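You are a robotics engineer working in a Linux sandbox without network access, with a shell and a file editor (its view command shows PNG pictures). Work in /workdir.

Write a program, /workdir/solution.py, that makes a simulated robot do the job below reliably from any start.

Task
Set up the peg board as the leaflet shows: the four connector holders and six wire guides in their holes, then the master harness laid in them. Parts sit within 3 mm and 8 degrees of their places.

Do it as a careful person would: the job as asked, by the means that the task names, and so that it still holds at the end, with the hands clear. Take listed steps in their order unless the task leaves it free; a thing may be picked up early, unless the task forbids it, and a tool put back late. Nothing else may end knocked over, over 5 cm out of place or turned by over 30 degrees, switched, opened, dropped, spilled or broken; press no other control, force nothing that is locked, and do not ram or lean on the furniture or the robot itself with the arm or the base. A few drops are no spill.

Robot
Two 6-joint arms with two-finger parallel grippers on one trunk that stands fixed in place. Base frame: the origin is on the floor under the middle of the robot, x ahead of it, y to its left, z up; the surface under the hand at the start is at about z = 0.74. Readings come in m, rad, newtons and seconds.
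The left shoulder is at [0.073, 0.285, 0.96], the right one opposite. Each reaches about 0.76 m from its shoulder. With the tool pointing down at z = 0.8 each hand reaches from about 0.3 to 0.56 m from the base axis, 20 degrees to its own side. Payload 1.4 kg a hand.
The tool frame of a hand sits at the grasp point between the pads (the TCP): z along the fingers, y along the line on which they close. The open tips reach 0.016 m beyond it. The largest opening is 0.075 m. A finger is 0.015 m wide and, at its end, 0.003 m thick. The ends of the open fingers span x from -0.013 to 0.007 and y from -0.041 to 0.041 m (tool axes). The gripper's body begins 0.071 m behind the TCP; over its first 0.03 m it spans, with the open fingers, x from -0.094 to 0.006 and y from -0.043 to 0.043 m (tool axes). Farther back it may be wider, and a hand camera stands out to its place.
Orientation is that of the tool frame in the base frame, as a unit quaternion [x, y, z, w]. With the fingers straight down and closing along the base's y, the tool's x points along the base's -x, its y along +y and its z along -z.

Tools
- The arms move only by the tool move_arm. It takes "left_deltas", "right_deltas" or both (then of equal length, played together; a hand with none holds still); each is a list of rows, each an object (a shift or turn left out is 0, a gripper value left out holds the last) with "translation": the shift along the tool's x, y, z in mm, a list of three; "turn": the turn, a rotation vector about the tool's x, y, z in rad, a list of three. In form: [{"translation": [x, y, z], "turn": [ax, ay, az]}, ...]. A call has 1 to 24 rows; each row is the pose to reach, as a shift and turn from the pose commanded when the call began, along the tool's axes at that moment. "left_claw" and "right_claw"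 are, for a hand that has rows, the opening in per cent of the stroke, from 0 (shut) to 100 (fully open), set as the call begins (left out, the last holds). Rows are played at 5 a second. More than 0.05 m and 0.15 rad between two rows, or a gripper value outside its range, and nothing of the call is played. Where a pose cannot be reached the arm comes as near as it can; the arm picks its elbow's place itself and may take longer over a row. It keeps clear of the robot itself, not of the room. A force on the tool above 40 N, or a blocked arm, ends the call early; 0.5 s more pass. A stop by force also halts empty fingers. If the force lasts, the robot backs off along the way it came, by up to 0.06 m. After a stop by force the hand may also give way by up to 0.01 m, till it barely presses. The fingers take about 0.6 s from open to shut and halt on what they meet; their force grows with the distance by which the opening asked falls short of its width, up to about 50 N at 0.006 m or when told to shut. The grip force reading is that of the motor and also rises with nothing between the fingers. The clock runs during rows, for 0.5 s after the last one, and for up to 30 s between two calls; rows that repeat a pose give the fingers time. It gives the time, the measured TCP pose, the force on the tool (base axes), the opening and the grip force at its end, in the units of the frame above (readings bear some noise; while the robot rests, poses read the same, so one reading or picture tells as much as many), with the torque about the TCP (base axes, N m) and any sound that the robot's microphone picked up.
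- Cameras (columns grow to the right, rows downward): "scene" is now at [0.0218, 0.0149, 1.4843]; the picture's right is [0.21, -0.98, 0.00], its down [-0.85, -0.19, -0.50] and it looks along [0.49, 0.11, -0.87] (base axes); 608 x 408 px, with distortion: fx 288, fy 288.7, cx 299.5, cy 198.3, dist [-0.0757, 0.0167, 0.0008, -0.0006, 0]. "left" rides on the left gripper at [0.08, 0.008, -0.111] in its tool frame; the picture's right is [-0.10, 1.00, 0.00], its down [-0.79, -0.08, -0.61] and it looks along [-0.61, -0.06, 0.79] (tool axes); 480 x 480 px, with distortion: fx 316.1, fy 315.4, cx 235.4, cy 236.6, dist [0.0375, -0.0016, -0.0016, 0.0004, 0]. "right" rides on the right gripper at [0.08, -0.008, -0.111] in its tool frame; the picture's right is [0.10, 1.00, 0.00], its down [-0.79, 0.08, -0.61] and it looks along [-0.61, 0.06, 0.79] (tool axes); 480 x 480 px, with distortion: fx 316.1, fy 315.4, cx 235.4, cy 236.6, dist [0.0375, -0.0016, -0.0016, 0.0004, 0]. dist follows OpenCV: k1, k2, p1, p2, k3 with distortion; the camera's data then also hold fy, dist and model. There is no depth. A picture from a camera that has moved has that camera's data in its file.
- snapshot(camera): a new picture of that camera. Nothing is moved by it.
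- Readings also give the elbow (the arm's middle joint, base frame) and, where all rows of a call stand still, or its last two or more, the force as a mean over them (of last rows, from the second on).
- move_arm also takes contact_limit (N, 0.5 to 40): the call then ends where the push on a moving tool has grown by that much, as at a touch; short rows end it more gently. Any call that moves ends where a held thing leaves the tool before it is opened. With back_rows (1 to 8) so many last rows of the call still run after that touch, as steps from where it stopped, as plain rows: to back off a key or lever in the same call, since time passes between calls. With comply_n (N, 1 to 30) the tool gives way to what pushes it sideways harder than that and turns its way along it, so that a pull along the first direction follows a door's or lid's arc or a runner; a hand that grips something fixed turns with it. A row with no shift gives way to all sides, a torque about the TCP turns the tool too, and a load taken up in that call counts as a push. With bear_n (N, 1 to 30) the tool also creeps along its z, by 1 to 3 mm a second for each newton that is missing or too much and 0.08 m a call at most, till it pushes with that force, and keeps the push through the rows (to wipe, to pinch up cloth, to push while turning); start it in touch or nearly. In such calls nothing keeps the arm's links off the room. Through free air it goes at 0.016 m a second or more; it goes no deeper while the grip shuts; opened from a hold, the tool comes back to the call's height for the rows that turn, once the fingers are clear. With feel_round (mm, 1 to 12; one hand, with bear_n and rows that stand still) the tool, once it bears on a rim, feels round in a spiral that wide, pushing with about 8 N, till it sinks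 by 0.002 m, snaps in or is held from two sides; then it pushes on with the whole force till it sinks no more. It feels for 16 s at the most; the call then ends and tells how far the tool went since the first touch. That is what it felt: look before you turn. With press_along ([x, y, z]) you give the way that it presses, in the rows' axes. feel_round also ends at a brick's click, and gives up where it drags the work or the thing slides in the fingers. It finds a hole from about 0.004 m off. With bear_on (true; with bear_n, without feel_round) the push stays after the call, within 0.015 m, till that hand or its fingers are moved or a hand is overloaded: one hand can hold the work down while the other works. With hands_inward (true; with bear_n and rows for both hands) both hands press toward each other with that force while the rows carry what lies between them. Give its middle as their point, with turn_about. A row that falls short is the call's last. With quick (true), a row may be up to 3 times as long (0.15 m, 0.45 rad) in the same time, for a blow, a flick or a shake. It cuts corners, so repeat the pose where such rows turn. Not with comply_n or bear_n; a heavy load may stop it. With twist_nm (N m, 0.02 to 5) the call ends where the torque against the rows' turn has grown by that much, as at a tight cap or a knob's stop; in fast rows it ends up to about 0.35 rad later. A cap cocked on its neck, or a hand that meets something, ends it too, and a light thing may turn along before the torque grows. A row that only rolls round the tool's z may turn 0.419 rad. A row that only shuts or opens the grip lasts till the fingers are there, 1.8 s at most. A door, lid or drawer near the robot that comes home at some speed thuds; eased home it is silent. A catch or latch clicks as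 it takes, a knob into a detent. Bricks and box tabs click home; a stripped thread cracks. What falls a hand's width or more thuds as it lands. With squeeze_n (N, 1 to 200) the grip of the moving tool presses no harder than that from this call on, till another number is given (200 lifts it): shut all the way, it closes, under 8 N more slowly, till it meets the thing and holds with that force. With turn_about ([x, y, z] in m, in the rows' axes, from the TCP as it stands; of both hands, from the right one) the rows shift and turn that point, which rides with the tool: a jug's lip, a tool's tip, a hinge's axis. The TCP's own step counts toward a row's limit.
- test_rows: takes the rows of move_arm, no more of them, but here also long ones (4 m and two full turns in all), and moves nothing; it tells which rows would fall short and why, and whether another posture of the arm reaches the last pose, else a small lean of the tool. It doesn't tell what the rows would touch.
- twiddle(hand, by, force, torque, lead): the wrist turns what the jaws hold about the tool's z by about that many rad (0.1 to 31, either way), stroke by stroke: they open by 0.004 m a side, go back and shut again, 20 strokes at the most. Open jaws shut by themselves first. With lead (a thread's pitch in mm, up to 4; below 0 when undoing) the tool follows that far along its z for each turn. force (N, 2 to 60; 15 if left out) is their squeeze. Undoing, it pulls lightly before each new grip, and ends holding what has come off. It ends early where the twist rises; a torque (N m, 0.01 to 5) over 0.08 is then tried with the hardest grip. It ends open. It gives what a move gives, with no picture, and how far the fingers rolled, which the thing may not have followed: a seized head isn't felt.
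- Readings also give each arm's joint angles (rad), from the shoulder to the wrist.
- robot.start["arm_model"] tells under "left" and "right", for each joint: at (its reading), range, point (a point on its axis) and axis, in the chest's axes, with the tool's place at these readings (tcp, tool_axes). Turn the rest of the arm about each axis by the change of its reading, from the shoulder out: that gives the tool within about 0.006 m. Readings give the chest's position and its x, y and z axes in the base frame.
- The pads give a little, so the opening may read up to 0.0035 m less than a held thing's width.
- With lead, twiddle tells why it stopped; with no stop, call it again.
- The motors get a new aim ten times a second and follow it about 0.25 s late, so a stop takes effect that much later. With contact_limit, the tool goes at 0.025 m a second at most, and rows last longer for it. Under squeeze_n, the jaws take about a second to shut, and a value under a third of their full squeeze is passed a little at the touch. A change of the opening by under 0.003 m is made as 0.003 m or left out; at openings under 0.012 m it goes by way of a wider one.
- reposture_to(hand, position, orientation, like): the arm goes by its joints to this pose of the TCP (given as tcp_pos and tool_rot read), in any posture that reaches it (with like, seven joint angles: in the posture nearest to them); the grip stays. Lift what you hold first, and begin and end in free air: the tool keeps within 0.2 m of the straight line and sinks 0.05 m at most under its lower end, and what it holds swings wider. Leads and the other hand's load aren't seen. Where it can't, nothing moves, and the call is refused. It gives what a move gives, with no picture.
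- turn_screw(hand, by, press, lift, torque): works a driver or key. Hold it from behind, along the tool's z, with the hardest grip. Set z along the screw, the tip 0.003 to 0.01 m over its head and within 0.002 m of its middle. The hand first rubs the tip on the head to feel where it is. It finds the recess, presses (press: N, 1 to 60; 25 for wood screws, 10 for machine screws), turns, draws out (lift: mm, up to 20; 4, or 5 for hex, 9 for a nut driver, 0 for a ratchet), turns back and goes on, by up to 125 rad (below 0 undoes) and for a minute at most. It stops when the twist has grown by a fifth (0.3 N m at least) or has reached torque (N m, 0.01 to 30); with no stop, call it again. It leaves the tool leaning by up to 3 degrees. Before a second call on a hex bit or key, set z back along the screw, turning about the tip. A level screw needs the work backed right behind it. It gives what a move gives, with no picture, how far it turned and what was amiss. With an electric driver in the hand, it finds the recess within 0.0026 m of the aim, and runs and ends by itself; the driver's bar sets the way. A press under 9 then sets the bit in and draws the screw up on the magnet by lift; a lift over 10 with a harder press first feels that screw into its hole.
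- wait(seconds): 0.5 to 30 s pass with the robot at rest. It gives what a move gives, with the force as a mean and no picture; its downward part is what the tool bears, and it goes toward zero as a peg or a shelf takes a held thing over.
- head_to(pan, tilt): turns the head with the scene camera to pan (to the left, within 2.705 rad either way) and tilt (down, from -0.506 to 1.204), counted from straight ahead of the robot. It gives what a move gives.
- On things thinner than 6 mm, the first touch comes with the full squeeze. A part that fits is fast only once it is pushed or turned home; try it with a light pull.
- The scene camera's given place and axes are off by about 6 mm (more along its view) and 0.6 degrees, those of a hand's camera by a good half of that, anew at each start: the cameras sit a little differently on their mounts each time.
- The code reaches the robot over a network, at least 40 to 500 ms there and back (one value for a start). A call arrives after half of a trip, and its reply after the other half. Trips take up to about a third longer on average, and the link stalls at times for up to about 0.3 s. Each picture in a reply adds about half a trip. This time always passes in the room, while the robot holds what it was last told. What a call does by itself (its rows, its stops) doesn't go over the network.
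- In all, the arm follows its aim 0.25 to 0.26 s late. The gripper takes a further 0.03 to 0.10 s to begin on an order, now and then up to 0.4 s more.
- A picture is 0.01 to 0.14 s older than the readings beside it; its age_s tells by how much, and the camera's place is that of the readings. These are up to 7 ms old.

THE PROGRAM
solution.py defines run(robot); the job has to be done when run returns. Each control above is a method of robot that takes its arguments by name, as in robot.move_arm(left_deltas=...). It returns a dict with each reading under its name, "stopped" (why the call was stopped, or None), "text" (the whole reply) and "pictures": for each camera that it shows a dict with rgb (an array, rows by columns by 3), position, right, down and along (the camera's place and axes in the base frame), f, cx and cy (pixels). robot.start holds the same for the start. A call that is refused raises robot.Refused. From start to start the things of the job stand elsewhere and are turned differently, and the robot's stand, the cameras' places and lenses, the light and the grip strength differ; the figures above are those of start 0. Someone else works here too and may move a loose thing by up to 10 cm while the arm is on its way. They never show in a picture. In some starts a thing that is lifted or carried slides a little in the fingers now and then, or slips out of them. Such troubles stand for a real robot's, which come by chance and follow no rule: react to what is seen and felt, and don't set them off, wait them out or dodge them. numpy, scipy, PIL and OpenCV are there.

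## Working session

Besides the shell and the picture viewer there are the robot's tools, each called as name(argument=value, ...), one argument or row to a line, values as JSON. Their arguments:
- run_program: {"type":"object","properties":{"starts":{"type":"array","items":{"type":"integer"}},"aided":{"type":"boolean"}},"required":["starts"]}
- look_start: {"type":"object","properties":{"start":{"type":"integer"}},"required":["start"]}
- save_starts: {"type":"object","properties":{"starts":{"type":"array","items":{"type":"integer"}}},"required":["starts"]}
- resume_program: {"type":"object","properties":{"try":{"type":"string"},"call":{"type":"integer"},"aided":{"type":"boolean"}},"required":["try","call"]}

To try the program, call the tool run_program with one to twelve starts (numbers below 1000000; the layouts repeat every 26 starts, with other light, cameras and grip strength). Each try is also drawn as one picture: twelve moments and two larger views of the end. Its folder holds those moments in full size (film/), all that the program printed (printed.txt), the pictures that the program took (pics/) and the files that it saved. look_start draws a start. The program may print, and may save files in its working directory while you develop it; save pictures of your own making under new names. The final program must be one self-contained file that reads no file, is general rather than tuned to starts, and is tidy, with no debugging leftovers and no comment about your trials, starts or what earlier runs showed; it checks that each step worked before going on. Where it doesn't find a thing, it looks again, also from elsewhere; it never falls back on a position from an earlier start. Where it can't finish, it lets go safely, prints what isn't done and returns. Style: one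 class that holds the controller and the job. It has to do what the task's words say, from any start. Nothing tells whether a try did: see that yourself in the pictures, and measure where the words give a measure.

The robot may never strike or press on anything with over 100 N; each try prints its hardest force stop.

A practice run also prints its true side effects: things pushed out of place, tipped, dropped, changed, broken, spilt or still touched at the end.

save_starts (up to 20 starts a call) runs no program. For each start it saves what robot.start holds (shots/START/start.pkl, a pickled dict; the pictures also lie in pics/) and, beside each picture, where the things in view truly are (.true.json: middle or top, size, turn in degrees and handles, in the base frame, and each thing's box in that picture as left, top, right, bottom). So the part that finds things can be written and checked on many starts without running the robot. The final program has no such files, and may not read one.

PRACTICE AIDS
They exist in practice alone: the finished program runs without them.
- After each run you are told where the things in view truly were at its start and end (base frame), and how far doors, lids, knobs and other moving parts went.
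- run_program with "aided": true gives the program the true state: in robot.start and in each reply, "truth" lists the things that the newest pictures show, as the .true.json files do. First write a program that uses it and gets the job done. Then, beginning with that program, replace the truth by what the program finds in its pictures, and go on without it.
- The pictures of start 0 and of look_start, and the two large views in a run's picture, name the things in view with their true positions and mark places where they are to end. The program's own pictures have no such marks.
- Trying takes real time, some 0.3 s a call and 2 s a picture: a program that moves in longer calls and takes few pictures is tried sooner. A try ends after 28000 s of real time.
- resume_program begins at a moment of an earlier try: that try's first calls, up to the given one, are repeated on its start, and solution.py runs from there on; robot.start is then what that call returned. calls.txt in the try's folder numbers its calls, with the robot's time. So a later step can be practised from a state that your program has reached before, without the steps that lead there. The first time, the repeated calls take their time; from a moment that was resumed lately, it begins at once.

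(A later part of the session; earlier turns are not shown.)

```bash
cd /workdir/dev; cat src/33_scene.py src/34_plan.py
```

```text
    # ---------------------------------------------------------------- where things are

    def props(self):
        """The blocks of the leaflet and the stand, as far as they are found."""
        pairs = (LEAFLET, self.leaflet), (STAND, self.stand)
        return [block(corners, pose) for corners, pose in pairs if pose is not None]

    def fixtures(self):
        """The blocks of the bench, the leaflet and the stand."""
        return [block(corners, self.board) for corners in FURNITURE] + self.props()

    def obstacles(self, but=None):
        """The blocks of the fixtures and of all things that are found, but for one."""
        things = [thing for thing in self.things if thing is not but and thing["pose"] is not None]
        return self.fixtures() + [b for thing in things for b in blocks_of(thing["kind"], thing["pose"])]

    def screens(self, near=None, but=None):
        """The convex pieces that may hide something: board, trunk, leaflet and stand, and the parts near this place."""
        planes = [block_planes(*b) for b in [block(FURNITURE[1], self.board), TRUNK[0], *self.props()]]
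        reach = 0.3 if but is self.harness else 0.11
        for part in self.parts if near is not None else ():
            if part is not but and part["pose"] is not None and np.linalg.norm(part["pose"][:3, 3] - near) < reach:
                planes += planes_of(SHAPES[part["kind"]], part["pose"])
        return planes

    def find_stand(self, view):
        """Finds the wooden stand as a rectangle of its colour."""
        cell = 0.004
        xs, ys = np.arange(-0.2, 0.5, cell), np.arange(-0.64, 0.64, cell)
        top = box(xs, ys, (-0.001,))
        wood = match(view, "wood", pixels_of(view, carry(self.board, top))).reshape(len(xs), -1).astype(np.float32)
        span, best = np.arange(-46, 47) * cell, (0.3, None)
        for yaw in np.radians(np.arange(0, 180, 1.5)):
            local = box(span, span, (0.0,)) @ about(2, yaw)
            outside = (np.abs(local[:, :2]) - STAND[-1, :2]).max(1).reshape(len(span), -1)
            kernel = np.clip(-outside / cell, -1, 1) * (np.abs(outside) < 0.016)
            score = cv2.filter2D(wood, -1, kernel / np.abs(kernel).sum(), borderType=cv2.BORDER_CONSTANT)
            if score.max() > best[0]:
                best = score.max(), self.board @ frame(top[score.argmax()] * [1, 1, 0], about(2, yaw))
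        self.stand = best[1]

    def refine_stand(self, views):
        """Sets the stand's pose right by its holes as the hand cameras see them."""
        seen = [points_at_height(view, view["holes"], BOARD_Z - 0.001) for view in views if len(view["holes"])]
        for gate in (0.014, 0.006, 0.004) if seen and self.stand is not None else ():
            points = np.vstack(seen)
            distance, nearest = cKDTree(carry(self.stand, STAND_HOLES)).query(points)
            if len(set(nearest[distance < gate])) >= 4:
                self.stand = level_fit(STAND_HOLES[nearest[distance < gate]], points[distance < gate])

    def find_leaflet(self, view):
        """Finds the leaflet by the border between its paper and the bench."""
        half = LEAFLET[-1, 1] - 0.008
        rim = [((y, 0.0), (0.0, 1.0)) for y in np.linspace(-0.19, 0.19, 14)]
        rim += [((side * half, z), (-side, 0.0)) for side in (1, -1) for z in np.linspace(0.02, 0.11, 5)]
        at, inward = np.insert(np.array(rim), 0, 0.0, axis=2).swapaxes(0, 1)
        best, score = np.array([0.3, 0.0, 0.0]), 0.0
        for span, counts in (((0.19, 0.4, 0.6), (49, 41, 25)), ((0.012, 0.024, 0.06), (9, 17, 13))):
            guesses = best + box(*(np.linspace(-s, s, n) for s, n in zip(span, counts)))
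            poses = self.board @ frame(guesses * [1, 1, 0], about(2, guesses[:, 2])) @ LEAFLET_LEAN
            inner, outer = (match(view, "paper", pixels_of(view, carry(poses, at + depth * inward))).mean(1)
                            for depth in (0.006, -0.008))
            scores = inner - outer
            score = scores.max()
            best = guesses[scores > score - 0.02].mean(0) if counts[0] < 10 else guesses[scores.argmax()]
        self.leaflet = self.board @ frame(best * [1, 1, 0], about(2, best[2])) @ LEAFLET_LEAN if score > 0.9 else None

    def mark_known(self, view, but=None):
        """Marks in a view, for each colour, where the parts and connectors that are already found lie."""
        for colour in (*COLOURS, "black"):
            canvas = np.zeros(view["rgb"].shape[:2], np.uint8)
            for part in self.parts:
                if part is not but and part["pose"] is not None and part["colour"] == colour:
                    paint(canvas, view, pieces_of(SHAPES[part["kind"]], part["pose"]), 255)
            if self.harness is not but and self.harness["pose"] is not None and colour in CONNECTORS:
                paint(canvas, view, pieces_of(CONNECTORS[colour], self.harness["pose"]), 255)
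            view["maps"]["known " + colour] = canvas

    def spots(self, view, colour):
        """Places on the bench where a view shows a patch of this colour that nothing explains, the largest first."""
        near, height = view["camera"] in HANDS, BENCH_Z + 0.025
        grow, blur = (13, 13) if near else (5, 3)
        mask = view["maps"][colour] > 182
        for name in COLOURS:
            mask &= cv2.dilate(view["maps"]["known " + name], np.ones((grow, grow), np.uint8)) == 0
        mask = cv2.morphologyEx(mask.astype(np.uint8), cv2.MORPH_OPEN, np.ones((4, 4) if near else (2, 2), np.uint8))
        if not len(rows):
            return []
        points = points_at_height(view, np.c_[columns, rows], height)
        local = carry(invert(self.board), points)
        mask[rows, columns] = (local[:, 0] > -0.192) & (local[:, 0] < 0.48) & (np.abs(local[:, 1]) < 0.62)
        density = cv2.GaussianBlur(mask.astype(np.float32), (0, 0), blur)
        peaks = (density > 0.17) & (density >= cv2.dilate(density, np.ones((2 * blur + 1,) * 2, np.uint8)))
        if not peaks.any():
            return []
        points = points_at_height(view, np.argwhere(peaks)[np.argsort(-density[peaks]), ::-1], height)
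        tall = [block_planes(*b) for b in self.fixtures() if b[0][2, 3] + b[1][2] > BOARD_Z + 0.03]
        close = np.linalg.norm(points - view["pose"][:3, 3], axis=1) < (0.45 if near else 2)
        return list(points[close & ~crosses(tall, points, view["pose"][:3, 3])])

    def sightings(self, views):
        """Where these views show the connectors' colours beside the known parts."""
        found = []
        for view in views:
            self.mark_known(view, self.harness)
            spots = [(shape["middle"], self.spots(view, colour)) for colour, shape in CONNECTORS.items()]
            found += [(point, view["pose"][:3, 3], np.array(places)) for point, places in spots if places]
        return found

    def find_harness(self, view):
        """Finds the harness by its cables: over its holders, or wherever the pattern of its connectors shows."""
        sightings, span = self.sightings([view]), np.linspace(-0.024, 0.024, 13)
        steps = box((0.0,), (0.0,), np.linspace(-0.2, 0.2, 17), span, span, (0.0,))
        poses = list(self.board @ HARNESS_SEAT @ nudge(steps))
        scores = list(2 - np.linalg.norm(steps * [0, 0, 2, 15, 15, 0], axis=1))
        rests = (BENCH_Z, FLAT_SPREAD, 0.0), (BOARD_Z + BODY, PROPPED_SPREAD, 0.5)
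        for (first, _, spots), (second, _, others) in itertools.combinations(sightings, 2):
            for pair in itertools.product(spots, others):
                if abs(np.linalg.norm(pair[0] - pair[1]) - np.linalg.norm(first - second)) < 0.045:
                    start = level_fit(np.array([first, second]), np.array(pair))
                    for height, spread, handicap in rests:
                        pose, gaps = fit_connectors(shifted(start, (height - start[2, 3]) * EZ), sightings, spread)
                        poses.append(pose)
                        scores.append(np.exp(-(gaps / 0.012) ** 2).sum() - handicap)
        scores = scores + 2 * match(view, "black", pixels_of(view, carry(np.array(poses), CABLE_LINE))).mean(1)
        return poses[scores.argmax()] if scores.max() > 1.8 else None

    def survey(self, spots, wanted=3.0, hands=HANDS):
        """Takes pictures of these places from several directions with the hand cameras."""
        spots, views = np.array(spots), []
        probes = (spots[:, None] + box((-0.02, 0.02), (-0.02, 0.02), (0.0,))).reshape(-1, 3)
        azimuth, elevation, distance = box(np.radians(np.arange(0, 360, 30) + self.random.uniform(0, 30)),
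                                           np.radians([32, 52, 74]), (0.19, 0.26)).T
        need, had = np.full(len(spots), wanted), np.zeros((1, len(spots), 3))
        screens = self.screens()
        for hand in hands:
            if need.max() < 0.7:
                break
            self.use(hand)
            postures, tools = self.vantages(hand, self.viewpoint(hand, spots[:, None], distance, azimuth, elevation))
            seen = [self.would_see(hand, tool, probes, screens) for tool in tools]
            seen = np.reshape(seen, (-1, len(spots), 4)).all(2)
            sight = (tools @ self.mount[hand])[:, None, :3, 3] - spots
            worth, chosen = seen * np.clip((0.36 - np.linalg.norm(sight, axis=2)) / 0.12, 0, 1), []
            while len(postures):
                closest = np.arccos(np.clip((unit(sight)[:, None] * had).sum(3).max(1), -1, 1))
                gains = np.minimum(worth * np.minimum(closest / 0.7, 1), need)
                best = gains.sum(1).argmax()
                if gains[best].sum() < 0.4:
                    break
                need, had = need - gains[best], np.vstack([had, [unit(sight[best]) * (gains[best, :, None] > 0.3)]])
                chosen.append(postures[best])
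            views += self.tour(hand, chosen)
        return views

    def views_of(self, place, views):
        """The nearest of these views that show this place."""
        probes = place + box((-0.012, 0.012), (-0.012, 0.012), (0.005,))
        ranked = sorted((np.linalg.norm(view["pose"][:3, 3] - place), k) for k, view in enumerate(views)
                        if in_sight(view, probes, self.screens(), 12).sum() >= 3)
        return [views[k] for distance, k in ranked[:6] if distance < 0.4]

    def identify(self, part, spot, views):
        """Finds a part near a spot; gives its pose, the share of its outline that fits and its lead over its turns."""
        kind, colour, views = part["kind"], part["colour"], self.views_of(spot, views)
        attitudes, screens = ATTITUDES[kind], self.screens()
        for view in views:
            self.mark_known(view, part)
        if len(views) < 2:
            return None, 0.0, 0.0
        coarse = np.vstack([attitudes[:len(YAWS):2], attitudes[len(YAWS)::7]])
        poses, scores = match_silhouettes(kind, colour, coarse, spot, 11, views, screens)
        if scores.max() < 25 * len(views):
            return None, 0.0, 0.0
        centre = middle(kind, poses[scores.argmax()])
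        poses, scores = match_silhouettes(kind, colour, attitudes, centre, 5, views, screens)
        screens, items, fits = self.screens(centre, part), [(SHAPES[kind], colour)], []
        while len(fits) < 5 or len(fits) < 14 and max(fit[1] for fit in fits) < 0.72:
            start = poses[scores.argmax() if fits else scores[:len(YAWS)].argmax()]
            scores[poses[:, :3, 2] @ start[:3, 2] > 0.9] = -1e7
            fits.append(fit_outline(items, start, views, screens, frame(centre), FREE_SPREAD, (9, 7, 5, 3, 2)))
        best = None, 0.0, 0.0
        for pose, _, _ in sorted(fits, key=lambda fit: -fit[1] - 0.1 * (tilt(fit[0]) < 0.15))[:5]:
            best = max(best, self.fit_sides(part, pose, views), key=lambda fit: fit[1])
            if best[1] > 0.76:
                break
        return best

    def fit_sides(self, part, pose, views):
        """Tries a part's pose in each quarter turn about its peg; gives the best pose, its share and its lead."""
        kind, shape, rated = part["kind"], SHAPES[part["kind"]], []
        centre, upright = middle(kind, pose), tilt(pose) < 0.1
        screens, spread = self.screens(centre, part), FREE_SPREAD * np.r_[[1e-5 if upright else 1.0] * 2, np.ones(4)]
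        pose = (levelled(kind, pose) if upright else pose) @ frame(shape["middle"])
        for quarter in range(4 if kind == "holder" else 2):
            start = pose @ frame(rotation=about(2, quarter * np.pi / 2)) @ frame(-shape["middle"])
            fitted, share, turned = fit_outline([(shape, part["colour"])], start, views, screens,
                                                frame(centre), spread, (5, 3, 2, 2))
            rated.append((share + crease_contrast(shape, fitted, turned, screens), share, fitted))
        rated.sort(key=lambda entry: -entry[0])
        return rated[0][2], rated[0][1], rated[0][0] - rated[1][0]

    def refit(self, thing, start, views, axes, spread, reaches=(7, 5, 3, 2, 2)):
        """Fits a thing's outline to these views, beginning at start; gives its pose and the share that fits."""
        if thing is self.harness:
            in_holders = np.linalg.norm((start - self.board)[:2, 3]) < 0.03 and start[2, 3] < BOARD_Z + BODY + 0.012
            items = [(CABLES, "black")] if start[2, 3] > BENCH_Z + 0.01 else []
            items += [(shape, colour) for colour, shape in CONNECTORS.items() if not in_holders]
        else:
            items = [(SHAPES[thing["kind"]], thing["colour"])]
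        for view in views:
            self.mark_known(view, thing)
        return fit_outline(items, start, views, self.screens(start[:3, 3], thing), axes, np.array(spread), reaches)[:2]

    def note(self, thing, pose):
        """Notes a thing's pose, or that it is unknown, and whether that is one of its places on the leaflet."""
        thing.update(pose=pose, seat=None)
        shift, angle = 0.0026, 0.11
        if thing is self.harness:
            shift, angle = np.interp(thing["moves"], (5, 9), (0.0018, 0.003)), 0.025
        for seat, goal in self.goals(thing).items() if pose is not None else ():
            for like in likenesses(thing["kind"], goal):
                step = step_between(like, pose)
                if np.linalg.norm(step[3:]) < shift and np.linalg.norm(step[:3]) < angle:
                    thing.update(pose=pose if thing is self.harness else like, seat=seat)

    def find_parts(self, scene):
        """Finds the parts whose poses are unknown, by their colours in the scene and then from close by."""
        views, sweep = [], carry(self.board, box(np.arange(-0.15, 0.32, 0.11), np.arange(-0.55, 0.56, 0.11), (0.0,)))
        for least_share, least_lead in ((0.76, 0.1), (0.62, 0.06), (0.52, 0.03), (0.47, 0.0)):
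            missing = [part for part in self.parts if part["pose"] is None]
            spots = [spot for colour in COLOURS if any(part["colour"] == colour for part in missing)
                     for spot in self.leads(colour, [scene] + views)]
            if missing and least_lead == 0.03:
                views += self.survey(sweep, 0.8)
            if spots:
                views += self.survey(spots)
                self.refine_stand(views)
            for part in missing:
                for spot in self.leads(part["colour"], [scene] + views):
                    pose, share, lead = self.identify(part, spot, views)
                    if share >= least_share and lead >= least_lead and self.apart(part, pose):
                        self.note(part, pose)
                        break

    def leads(self, colour, views):
        """Distinct places where these views show this colour unexplained, those of the first view first."""
        places = []
        for view in views:
            self.mark_known(view)
            for spot in self.spots(view, colour):
                if all(np.linalg.norm(spot - place) > 0.025 for place in places):
                    places.append(spot)
        return places[:8 if colour == "orange" else 4]

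    def apart(self, part, pose):
        """Whether a part at this pose would keep out of the other parts."""
        points = carry(pose, FILLINGS[part["kind"]] + SHAPES[part["kind"]]["middle"])
        return all(inside(SHAPES[other["kind"]], carry(invert(other["pose"]), points)).mean() < 0.1
                   for other in self.parts if other is not part and other["pose"] is not None)

    def measure_harness(self, start):
        """Finds the harness's exact pose, near start, with the hand cameras."""
        spots = carry(start, [shape["middle"] for shape in CONNECTORS.values()])
        on_holders = np.linalg.norm((start - self.board)[:2, 3]) < 0.03
        spots = (spots + start[:3, 3]) / 2 if on_holders else spots
        views = self.survey(spots, 1.5 if tilt(start) < 0.01 else 2.2, HANDS[::-1])
        if on_holders:
            to_head = unit(self.robot.start["pictures"]["scene"]["position"] - start[:3, 3])
            starts = [start] + [shifted(start, rise * way) for rise in (0.015, 0.03) for way in (EZ, to_head)]
        else:
            starts = [start, fit_connectors(start, self.sightings(views), PROPPED_SPREAD)[0]]
        spread, reaches = np.repeat([0.1, 0.01], 3), (16, 12, 9, 7, 5, 3, 2, 2)
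        fits = [self.refit(self.harness, pose, views, frame(pose[:3, 3]), spread, reaches) for pose in starts if views]
        fits = [(pose, share) for pose, share in fits
                if share > 0.4 and clearance(carry(pose, CABLE_LINE), 0.002, self.fixtures()[:2]) > 0]
        self.note(self.harness, max(fits, key=lambda fit: fit[1])[0] if fits else None)

    def take_stock(self):
        """Looks over the bench with the arms out of the way, and finds anew whatever is not where it was."""
        for hand in HANDS:
            self.park(hand)
        scene, stand = self.overview(HEAD_POSES[0]), self.stand
        self.find_stand(scene)
        if stand is not None and self.stand is not None and np.abs(stand - self.stand)[:2, 3].max() < 0.004:
            self.stand = stand
        self.find_leaflet(scene)
        for part in self.parts:
            shape, pose = SHAPES[part["kind"]], part["pose"]
            if pose is not None and coverage(shape, part["colour"], pose, [scene], self.screens()) < -0.2:
                self.note(part, None)
        if self.harness["seat"] is None:
            poses = map(self.find_harness, itertools.chain([scene], map(self.overview, HEAD_POSES[1:])))
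            self.harness.update(pose=next((pose for pose in poses if pose is not None), None), rough=True)
        self.find_parts(scene)
        self.stale = False

    # ---------------------------------------------------------------- planning

    def seat_pose(self, seat):
        _, hole, quarter = LAYOUT[seat]
        return self.board @ frame(HOLE_GRID[HOLE_NAMES.index(hole)], about(2, quarter * np.pi / 2))

    def goals(self, thing):
        """The free poses in which a thing is where the leaflet wants it, by the number of the seat."""
        if thing is self.harness:
            return {len(LAYOUT): self.board @ HARNESS_SEAT}
        taken = [part["seat"] for part in self.parts]
        return {seat: self.seat_pose(seat) for seat, (colour, _, _) in enumerate(LAYOUT)
                if colour == thing["colour"] and seat not in taken}

    def spare_holes(self, thing):
        """Poses in holes that the leaflet leaves empty."""
        quarters = range({"guide": 2, "holder": 4, "harness": 0}[thing["kind"]])
        return [self.board @ frame(HOLE_GRID[HOLE_NAMES.index(hole)], about(2, quarter * np.pi / 2))
                for hole in ("G5", "E5", "D1", "B1", "A5") for quarter in quarters]

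    def resting_places(self, thing):
        """Poses in which a thing can be laid down to be taken anew: parts on the board, the harness on the bench."""
        kind, poses = thing["kind"], []
        if kind == "harness":
            places, yaws = box((0.0, 0.06), (0.31, 0.36, 0.42), (BENCH,)), 12
        else:
            places, yaws = np.array([[0.075, -0.075, 0.0], [-0.025, -0.125, 0.0], [-0.075, 0.075, 0.0]]), 8
        for place, (tilt, side), yaw in itertools.product(places, RESTS[kind], range(yaws)):
            rotation = about(2, 2 * np.pi * yaw / yaws) @ about(1, np.radians(tilt)) @ about(2, -side * np.pi / 2)
            anchor = rotation @ (PEG_TIP[0] if 0 < tilt < 90 else SHAPES[kind]["middle"])
            poses.append(self.board @ frame(place - [*anchor[:2], lowest(kind, frame(rotation=rotation))], rotation))
        return poses

    def vacant(self, thing, poses, blocks, gap=0.0035):
        """Those of these poses, with their likenesses, at which the thing has room beside it and above it."""
        points = carry(np.reshape(poses, (-1, 4, 4)), SHAPES[thing["kind"]]["edges"][::3, 0])
        floor = points[..., 2].min(1, keepdims=True) + (0.004 if thing is self.harness else PEG_LENGTH + 0.008)
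        points[..., 2] = np.maximum(points[..., 2], floor)
        gaps = np.minimum(clearance(points, 0.0, blocks), clearance(points + 0.02 * EZ, 0.0, blocks))
        return [like for pose, room in zip(poses, gaps) if room > gap for like in likenesses(thing["kind"], pose)]

    def grasp_costs(self, hand, kind, pose, grasps, blocks, wanted=True, slack=0.0):
        """What it costs to take, or let go of, a thing at this pose with each grasp, and the gap to open by."""
        tools, count = pose @ grasps["pose"], len(grasps["pose"])
        costs, gaps, least = np.full(count, np.inf), np.zeros(count), self.least_room - 0.002 * slack
        from_above = (tools[:, 2, 2] < 0.1 * slack - 0.4) & (np.abs(tools[:, 2, 1]) < 0.6 + 0.1 * slack)
        keep = np.flatnonzero(wanted & from_above)
        keep = keep[joint_room(arm_joints(hand, tools[keep])) > -0.1]
        blocks = [b for b in blocks if clearance(pose[None, :3, 3], 0.0, [b], 1.0) < 0.45]
        near = blocks + blocks_of(kind, pose)

        def finger_room(gap, rise):
            centres, radii = gripper_spheres(grasps["width"][keep] + 2 * gap)
            return clearance(carry(shifted(tools[keep], rise * way_out(tools[keep])), centres), radii, near, 0.005)

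        keep = keep[finger_room(FINGER_GAPS[-1], 0.0) > least] if len(keep) else keep
        if len(keep):
            low, high = (self.joints_for(hand, shifted(tools[keep], rise * EZ), rounds=1)
                         for rise in (0.0, FREE_HEIGHT - lowest(kind, pose)))
            room = np.minimum(joint_room(low), joint_room(high) + 0.02) + 0.025 * slack
            air = np.min([trunk_gap(hand, low), trunk_gap(hand, high), clearance(*arm_spheres(hand, low), blocks)], 0)
            free = (air > 0.007 - 0.003 * slack) & (room > 0.05)
            keep, room = keep[free], room[free]
        if len(keep):
            rooms = np.min([[finger_room(gap, rise) for gap in FINGER_GAPS] for rise in (0.0, 0.008, 0.02, 0.04)], 0)
            tight = np.where(rooms > least, ((0.005 - rooms) / 0.0035) ** 2, np.inf) + [[0.0], [0.35]]
            lean = np.arccos(-tools[keep, 2, 2].clip(-1, 1))
            costs[keep] = grasps["cost"][keep] + tight.min(0) + np.maximum(1.2 - room / 0.2, 0) ** 2 + 0.6 * lean ** 2
            gaps[keep] = np.array(FINGER_GAPS)[tight.argmin(0)]
        return costs, gaps

    def pick_costs(self, hand, thing, grasps, wanted=True):
        """The costs and the gaps, for each skew and each of these grasps, of taking a thing where it is."""
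        kind, pose, blocks = thing["kind"], thing["pose"], self.obstacles(thing)
        return np.stack([self.grasp_costs(hand, kind, pose, skewed(grasps, skew), blocks, wanted)
                         for skew in SKEWS[:1 if thing is self.harness else self.skew_count]], 1)

    def holds(self, thing, stops, blocks, wanted):
        """For each hand and grasp, the least cost of it at any of these stops, and the stop's number."""
        kind, result = thing["kind"], {}
        for hand in HANDS:
            costs = [cost + self.grasp_costs(hand, kind, pose, GRASPS[kind], blocks, wanted[hand])[0]
                     for cost, pose in stops]
            costs = np.array(costs + [np.full(len(GRASPS[kind]["pose"]), np.inf)])
            result[hand] = costs.min(0), costs.argmin(0)
        return result

    def plan(self, thing, goals, most):
        """The cost and the first move (hand, grasp, target) of the cheapest way to a goal in so many moves at most."""
        blocks, anything = self.obstacles(thing), dict.fromkeys(HANDS, True)
        goals = self.vacant(thing, goals, blocks, -0.001 if thing is self.harness else 0.001)
        untried = ~np.isin(np.arange(len(GRASPS[thing["kind"]]["pose"])), thing["failed"])
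        hold = {hand: (self.pick_costs(hand, thing, GRASPS[thing["kind"]], untried)[0].min(0), None) for hand in HANDS}
        held, firsts, best = {hand: np.isfinite(hold[hand][0]) for hand in HANDS}, None, (np.inf, None)
        if not any(grasps.any() for grasps in held.values()):
            return best
        finish = self.holds(thing, [(0.0, goal) for goal in goals], blocks, anything if most > 1 else held)
        ending = {hand: np.isfinite(finish[hand][0]) for hand in HANDS}
        places = self.vacant(thing, self.spare_holes(thing) + self.resting_places(thing), blocks) if most > 1 else []
        for moves in range(1, most + 1):
            for hand in HANDS:
                total = hold[hand][0] + finish[hand][0]
                grasp = total.argmin()
                if total[grasp] < best[0]:
                    first = firsts[hold[hand][1][grasp]] if firsts else (hand, grasp, goals[finish[hand][1][grasp]])
                    best = total[grasp], first
            if moves == most or best[0] < 3.5 * moves or not any(grasps.any() for grasps in ending.values()):
                break
            if moves > 1:
                hold = self.holds(thing, stops[:25], blocks, anything)
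            held, reached = {hand: hold[hand][0] < hold[hand][0].min() + 3 for hand in HANDS}, []
            for pose in places:
                release = self.holds(thing, [(2.0, pose)], blocks, held)
                totals = {hand: hold[hand][0] + release[hand][0] for hand in HANDS}
                cost, hand, grasp = min((total.min(), hand, total.argmin()) for hand, total in totals.items())
                if np.isfinite(cost):
                    reached.append((cost, pose, firsts[hold[hand][1][grasp]] if firsts else (hand, grasp, pose)))
            if not reached:
                break
            reached.sort(key=lambda entry: entry[0])
            stops, firsts = [entry[:2] for entry in reached], [entry[2] for entry in reached]
            hold = self.holds(thing, stops, blocks, ending)
        return best
```

```bash
cd /workdir/dev; cat src/35_handle.py src/36_job.py
```

```text
    # ---------------------------------------------------------------- taking and placing

    def confirm(self, hand, thing, doubt):
        """Looks whether a thing is still where it was; gives its pose, and that pose as the arm has to take it."""
        view, pose = self.look(hand), thing["pose"]
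        lean = 0.002 if tilt(pose) < 0.02 else 0.03
        axes, spin = frame(middle(thing["kind"], pose)), 0.01 if thing is self.harness else 0.04
        pose, share = self.refit(thing, pose, [view], axes, (lean, lean, spin, *doubt))
        if share < 0.4:
            self.note(thing, None)
            raise RuntimeError("the %s %s is not where it was" % (thing["colour"], thing["kind"]))
        return pose, self.tool(hand) @ invert(view["tool"]) @ pose

    def take(self, thing, hand, grasp, target):
        """Picks a thing up with this hand and grasp, to bring it to the target."""
        kind, origin = thing["kind"], thing["pose"]
        square = {name: column[[grasp]] for name, column in GRASPS[kind].items()}
        costs, gaps = self.pick_costs(hand, thing, square)[..., 0]
        skew, gap, width = SKEWS[costs.argmin()], gaps[costs.argmin()], square["width"][0]
        grip, span = (skewed(square, skew)[name][0] for name in ("pose", "width"))
        rise = FREE_HEIGHT - lowest(kind, origin)
        thing["moves"] += 1
        thing["failed"].append(grasp)
        self.use(hand)
        self.opening[hand] = FULL_OPENING
        self.hover(hand, origin @ grip, rise)
        thing["pose"], pose = self.confirm(hand, thing, (0.003, 0.003, 0.001))
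        self.set_opening(hand, span + 2 * gap)
        self.glide(hand, shifted(pose @ grip, 0.04 * way_out(pose @ grip)), pace=0.012, learn=True)
        thing["pose"], pose = self.confirm(hand, thing, (0.002, 0.002, 0.001))
        tool = shifted(pose @ grip, -CABLE_DIP * EZ * (thing is self.harness))
        self.settle(hand, shifted(tool, 0.025 * way_out(tool)), 0.0015)
        if np.linalg.norm(self.glide(hand, tool, pace=0.005)[3:]) > 0.0015:
            self.glide(hand, tool, pace=0.005)
        error = step_between(self.tool(hand), pose @ grip) * [0, 1, 0, 1, 0, 1]
        self.set_opening(hand, 0.0)
        excess = self.width(hand) + PAD_GIVE - width
        if not -0.0025 < excess < span - width + 0.0025:
            self.set_opening(hand, span + 2 * gap)
            self.note(thing, None)
            raise RuntimeError("the fingers did not get the %s %s" % (thing["colour"], kind))
        grip = skewed(square, skew * np.clip(excess / (span - width + 1e-6), 0, 1))["pose"][0]
        self.held = {"thing": thing, "hand": hand, "in hand": nudge(error) @ invert(grip), "share": 0.0,
                     "askew": np.linalg.norm(skew), "origin": thing["pose"], "target": target, "tries": 0}
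        thing.update(pose=None, seat=None, failed=[])
        self.withdraw(hand, rise)
        self.check_hold(hand)

    def check_hold(self, hand):
        """Looks how the held thing sits in the fingers; gives its pose in the tool's frame as the arm reckons it."""
        held, thing = self.held, self.held["thing"]
        if self.width(hand) < 0.002:
            self.held = None
            raise RuntimeError("the %s %s has slipped out" % (thing["colour"], thing["kind"]))
        view = self.look(hand)
        tool, scale = view["tool"], 0.3 if thing is self.harness else 1.0
        start, spread = tool @ held["in hand"], (0.01, 0.025 * scale, 0.01 * scale, 0.001, 0.0004, 0.001)
        pose, share = self.refit(thing, start, [view], tool, spread, (5, 3, 2, 2))
        if share < max(0.75, held["share"] - 0.05):
            fall, twist = -way_out(tool), 0.035 + 0.5 * held["askew"]
            slides = [shifted(tool @ frame(rotation=about(1, pitch)) @ held["in hand"], drop * fall)
                      for drop, pitch in box((0.0, 0.006, 0.012), scale * np.array([0.0, -0.3, 0.3]))]
            spread = twist, 0.2, twist, 0.006, 0.02 * twist, 0.006
            fits = [self.refit(thing, slid, [view], tool, spread, (12, 9, 7, 5, 3, 2, 2)) for slid in slides]
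            gains = [fit[1] - share - 0.5 * np.linalg.norm(step_between(start, fit[0])[:3]) for fit in fits]
            if max(gains) > 0.07:
                pose, share = fits[np.argmax(gains)]
        held.update({"in hand": invert(tool) @ pose, "share": share})
        return invert(self.tool(hand)) @ pose

    def choose_place(self, hand):
        """The best place for the held thing as it sits in the fingers now, and the gap to open by there."""
        held, thing, kind = self.held, self.held["thing"], self.held["thing"]["kind"]
        blocks, best = self.obstacles(), (np.inf, None, None)
        grasps = {"pose": invert(held["in hand"])[None], "width": np.array([self.width(hand) + PAD_GIVE]),
                  "cost": np.zeros(1)}
        seats = self.vacant(thing, list(self.goals(thing).values()), blocks, 0.001)
        choices = [likenesses(kind, held["target"]), seats] if held["tries"] <= 3 else []
        choices += [self.vacant(thing, self.spare_holes(thing), blocks), likenesses(kind, held["origin"]),
                    self.vacant(thing, self.resting_places(thing), blocks)]
        for slack, poses in itertools.product((1.0, 2.5), choices):
            for pose in poses:
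                costs, gaps = self.grasp_costs(hand, kind, pose, grasps, blocks, slack=slack)
                best = min(best, (costs[0], pose, gaps[0]), key=lambda entry: entry[0])
            if best[1] is not None and (held["tries"] <= 5 or self.random.random() < 0.5):
                break
        if best[1] is None:
            raise RuntimeError("there is no place for the %s %s" % (thing["colour"], kind))
        return best[1:]

    def put(self):
        """Brings the held thing to its place, lets go of it and looks how it sits."""
        hand, thing, kind = self.held["hand"], self.held["thing"], self.held["thing"]["kind"]
        self.held["tries"] += 1
        target = None
        for _ in range(3):
            place, gap = self.choose_place(hand)
            if target is not None and np.allclose(place, target):
                break
            target, rise = place, FREE_HEIGHT - lowest(kind, place)
            self.hover(hand, target @ invert(self.held["in hand"]), rise)
            self.check_hold(hand)
        in_hole = tilt(target) < 0.01 and abs(target[2, 3] - BOARD_Z) < 0.003 and thing is not self.harness
        if in_hole:
            self.insert(hand, target)
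        else:
            self.lay(hand, target)
        self.relax(hand)
        self.set_opening(hand, self.width(hand) + PAD_GIVE + 2 * gap)
        self.held, thing["pose"], self.inspected = None, target, False
        self.withdraw(hand, rise)
        self.set_opening(hand, FULL_OPENING)
        if in_hole:
            self.note(thing, self.confirm(hand, thing, (0.001, 0.001, 0.0015))[0])
        else:
            thing["rough"] = True

    def approach(self, hand, target, height):
        """Brings the held thing to this height over its target and looks how it is held there."""
        before = self.held["in hand"]
        self.glide(hand, shifted(target, height * EZ) @ invert(before), pace=0.012, learn=True)
        grip = self.check_hold(hand)
        if np.linalg.norm(step_between(before, self.held["in hand"]) * np.repeat([0.04, 1.0], 3)) > 0.005:
            raise RuntimeError("the %s has slid in the fingers" % self.held["thing"]["kind"])
        return grip

    def lay(self, hand, target):
        """Lowers the held thing until it rests at the target."""
        lengthwise = target[:3, 0] * (self.held["thing"] is self.harness)
        for offset in (0.0, 0.0025, -0.0025):
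            grip, aim = self.approach(hand, target, 0.034), shifted(target, offset * lengthwise)
            for height in (0.031, 0.017):
                self.settle(hand, shifted(aim, height * EZ) @ invert(grip), 0.0015, lever=0.15)
            self.glide(hand, shifted(aim, -0.003 * EZ) @ invert(grip), pace=0.004)
            if (self.tool(hand) @ grip)[2, 3] < target[2, 3] + 0.003:
                return
        raise RuntimeError("the %s does not go down into its place" % self.held["thing"]["kind"])

    def insert(self, hand, target):
        """Puts the held part's peg into the hole at the target; where it misses, it tries close beside."""
        for offset in SEARCH_PATTERN:
            grip = self.approach(hand, target, PEG_LENGTH + 0.011)
            across = unit(self.tool(hand)[:3, 1] * [1, 1, 0])
            aim, tip = shifted(target, offset @ [np.cross(across, EZ), across]), carry(grip, PEG_TIP)
            self.glide(hand, shifted(aim, (PEG_LENGTH + 0.005) * EZ) @ invert(grip), learn=True)
            self.land(hand, tip, aim[:3, 3] - 0.0005 * EZ)
            for push in (-0.005, 0.005, 0.015, 0.028):
                self.glide(hand, shifted(aim, -push * EZ) @ invert(grip), pace=0.005)
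                depth = target[2, 3] - carry(self.tool(hand), tip)[0, 2]
                if depth < (0.002 if push < 0.01 else 0.006) or depth > PEG_LENGTH - 0.001:
                    break
            if depth > 0.008:
                return
            self.relax(hand)
            self.glide(hand, shifted(self.tool(hand), 0.009 * EZ))
        raise RuntimeError("the peg does not go into its hole")

    def land(self, hand, tip, mouth):
        """Lowers a point of the tool through mouth by the shoulder alone, after lining it up with two other joints.

        The joints' friction spoils any fine motion of all joints at once, but holds those still that are not to move.
        """
        for tries_left in range(6, -1, -1):
            q, point = self.joints(hand), carry(self.tool(hand), tip)[0]
            _, pivots, axes = arm_chain(hand, q)
            slopes = np.cross(axes, point - pivots)
            fall = slopes[1] / slopes[1, 2]
            miss = (mouth - point - fall * (mouth - point)[2])[:2]
            level = (slopes - np.outer(slopes[:, 2], fall))[:, :2]
            if np.abs(miss).max() < 0.0005 or not tries_left:
                break
            pair = max(([3, 4], [2, 4], [3, 0], [2, 0]), key=lambda two: min(np.linalg.svd(level[two])[1][-1], 0.1))
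            change = np.linalg.solve(level[pair].T, miss)
            q[pair] += np.clip(change, -0.03, 0.03) * (np.abs(change) * np.linalg.norm(level[pair], axis=1) > 0.0004)
            self.follow(hand, [q], learn=True)
        drop = (mouth[2] - 0.004 - point[2]) / slopes[1, 2]
        self.follow(hand, q + np.outer([0.35, 0.7, 1.0], np.eye(6)[1] * drop))

    # ---------------------------------------------------------------- the job

    def prepare(self):
        """Folds the arms aside, finds the board, and calibrates both arms on it."""
        for hand in HANDS:
            self.take_command(hand)
            self.follow(hand, self.joint_path(hand, [self.joints(hand), PARKED]), rest=2)
        self.find_board()
        scene = self.look("scene")
        self.find_stand(scene)
        self.find_leaflet(scene)
        for hand in HANDS[::-1]:
            self.use(hand)

    def measure(self, thing):
        """Finds the exact pose of a thing that is roughly known."""
        start, thing["rough"] = thing["pose"], False
        if thing is self.harness:
            self.measure_harness(start)
        else:
            spot = middle(thing["kind"], start)
            pose, share, lead = self.identify(thing, spot, self.survey([spot]))
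            self.note(thing, pose if share > 0.6 and lead > 0.05 else None)
        if thing["pose"] is None:
            raise RuntimeError("%s is not where it seemed to be" % self.describe([thing]))

    def inspect(self):
        """Looks from close by whether each part sits in its hole, the right way round."""
        views = self.survey([middle(part["kind"], part["pose"]) for part in self.parts], 2.0)
        for part in self.parts:
            near = self.views_of(middle(part["kind"], part["pose"]), views)
            for view in near:
                self.mark_known(view, part)
            if len(near) >= 2:
                pose, share, lead = self.fit_sides(part, part["pose"], near)
                if share < 0.4 or lead > 0.06:
                    self.note(part, pose if share >= 0.4 else None)
        self.inspected, self.stale = True, any(part["pose"] is None for part in self.parts)

    def cheapest(self, things, goals, depths):
        """The first move, as thing, hand, grasp and target, of the cheapest plan for any of these things; or None."""
        best = np.inf, None
        for most in depths:
            for thing in things:
                cost, move = self.plan(thing, goals(thing), most)
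                if move and cost + 0.5 * len(thing["failed"]) < best[0]:
                    best = cost + 0.5 * len(thing["failed"]), (thing, *move)
            if best[0] < 3.5 * most:
                break
        return best[1]

    def next_move(self):
        """The next move in the leaflet's order: holders, guides, harness. A part in the way is put aside first."""
        pending = self.pending()
        if len(pending) > 1:
            pending = [thing for thing in pending if thing is not self.harness]
        ready = [thing for thing in pending if thing["pose"] is not None and thing["moves"] < 10]
        for kind in dict.fromkeys(thing["kind"] for thing in pending):
            due = [thing for thing in ready if thing["kind"] == kind]
            others = [thing for thing in ready
                      if thing["kind"] != kind and lowest(thing["kind"], thing["pose"]) < BENCH_Z + 0.004
                      and any(np.linalg.norm(thing["pose"][:3, 3] - blocked["pose"][:3, 3]) < 0.1 for blocked in due)]
            for effort in EFFORTS:
                self.least_room, self.skew_count = effort
                move = (self.cheapest(due, lambda thing: list(self.goals(thing).values()), (1, 3))
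                        or self.cheapest(others, self.spare_holes, (1, 2)))
                if move:
                    return move
        for thing in ready:
            thing.update(rough=True, failed=[])
        raise RuntimeError("no way was found for " + self.describe(pending))

    @staticmethod
    def describe(things):
        return ", ".join("the %s %s" % (thing["colour"], thing["kind"]) for thing in things)

    def advance(self):
        """Does the next step of the job."""
        seated = all(part["seat"] is not None for part in self.parts)
        rough = [thing for thing in (self.things if seated else self.parts)
                 if thing["rough"] and thing["pose"] is not None]
        if len(self.calibrated) < len(HANDS):
            self.prepare()
        elif self.held:
            self.put()
        elif self.stale:
            self.take_stock()
        elif seated and not self.inspected and self.harness["moves"] == 0:
            self.inspect()
        elif rough:
            self.measure(rough[0])
        else:
            self.take(*self.next_move())

    def get_clear(self):
        """After a setback, lifts the hands into free air."""
        for hand in HANDS if self.board is not None else ():
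            if self.held and self.held["hand"] == hand and self.width(hand) < 0.002:
                self.held = None
            try:
                self.withdraw(hand)
            except (RuntimeError, self.robot.Refused) as trouble:
                print("The %s hand is not clear: %s" % (hand, trouble))

    def let_go(self):
        """Sets down what is still held, right below the hand, and parks the arms."""
        if self.held:
            hand = self.held["hand"]
            tool, blocks = self.tool(hand), self.obstacles()
            points = np.vstack([gripper_spheres(self.width(hand))[0], self.load()])
            drops = np.arange(0.0, 0.3, 0.002)
            free = clearance(carry(shifted(tool, -drops[:, None] * EZ), points), 0.0, blocks) > 0
            self.glide(hand, shifted(tool, -drops[free.argmin()] * EZ), pace=0.005)
            self.set_opening(hand, self.width(hand) + 2 * FINGER_GAPS[0])
            self.held = None
            self.withdraw(hand)
        for hand in HANDS if self.board is not None else ():
            self.park(hand)

    def pending(self):
        """The things that are not yet where the leaflet wants them."""
        return [thing for thing in self.things if thing["seat"] is None]

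    def run(self):
        """Does the job; after a setback it gets clear, looks again and goes on."""
        setbacks = []
        while self.pending() and len(setbacks) < MOST_SETBACKS and self.state["clock"] < MOST_SECONDS:
            try:
                self.advance()
            except (RuntimeError, ValueError, IndexError, cv2.error, self.robot.Refused) as trouble:
                print("Setback:", trouble)
                setbacks.append(str(trouble))
                self.stale = True
                self.get_clear()
                if setbacks[-8:].count(str(trouble)) == 8:
                    break
        try:
            self.let_go()
        except (RuntimeError, self.robot.Refused) as trouble:
            print("The arms are not parked:", trouble)
        if self.pending():
            print("Not in place:", self.describe(self.pending()))
        else:
            print("The peg board is set up and the harness is laid in.")


def run(robot):
    PegBoardJob(robot).run()
```

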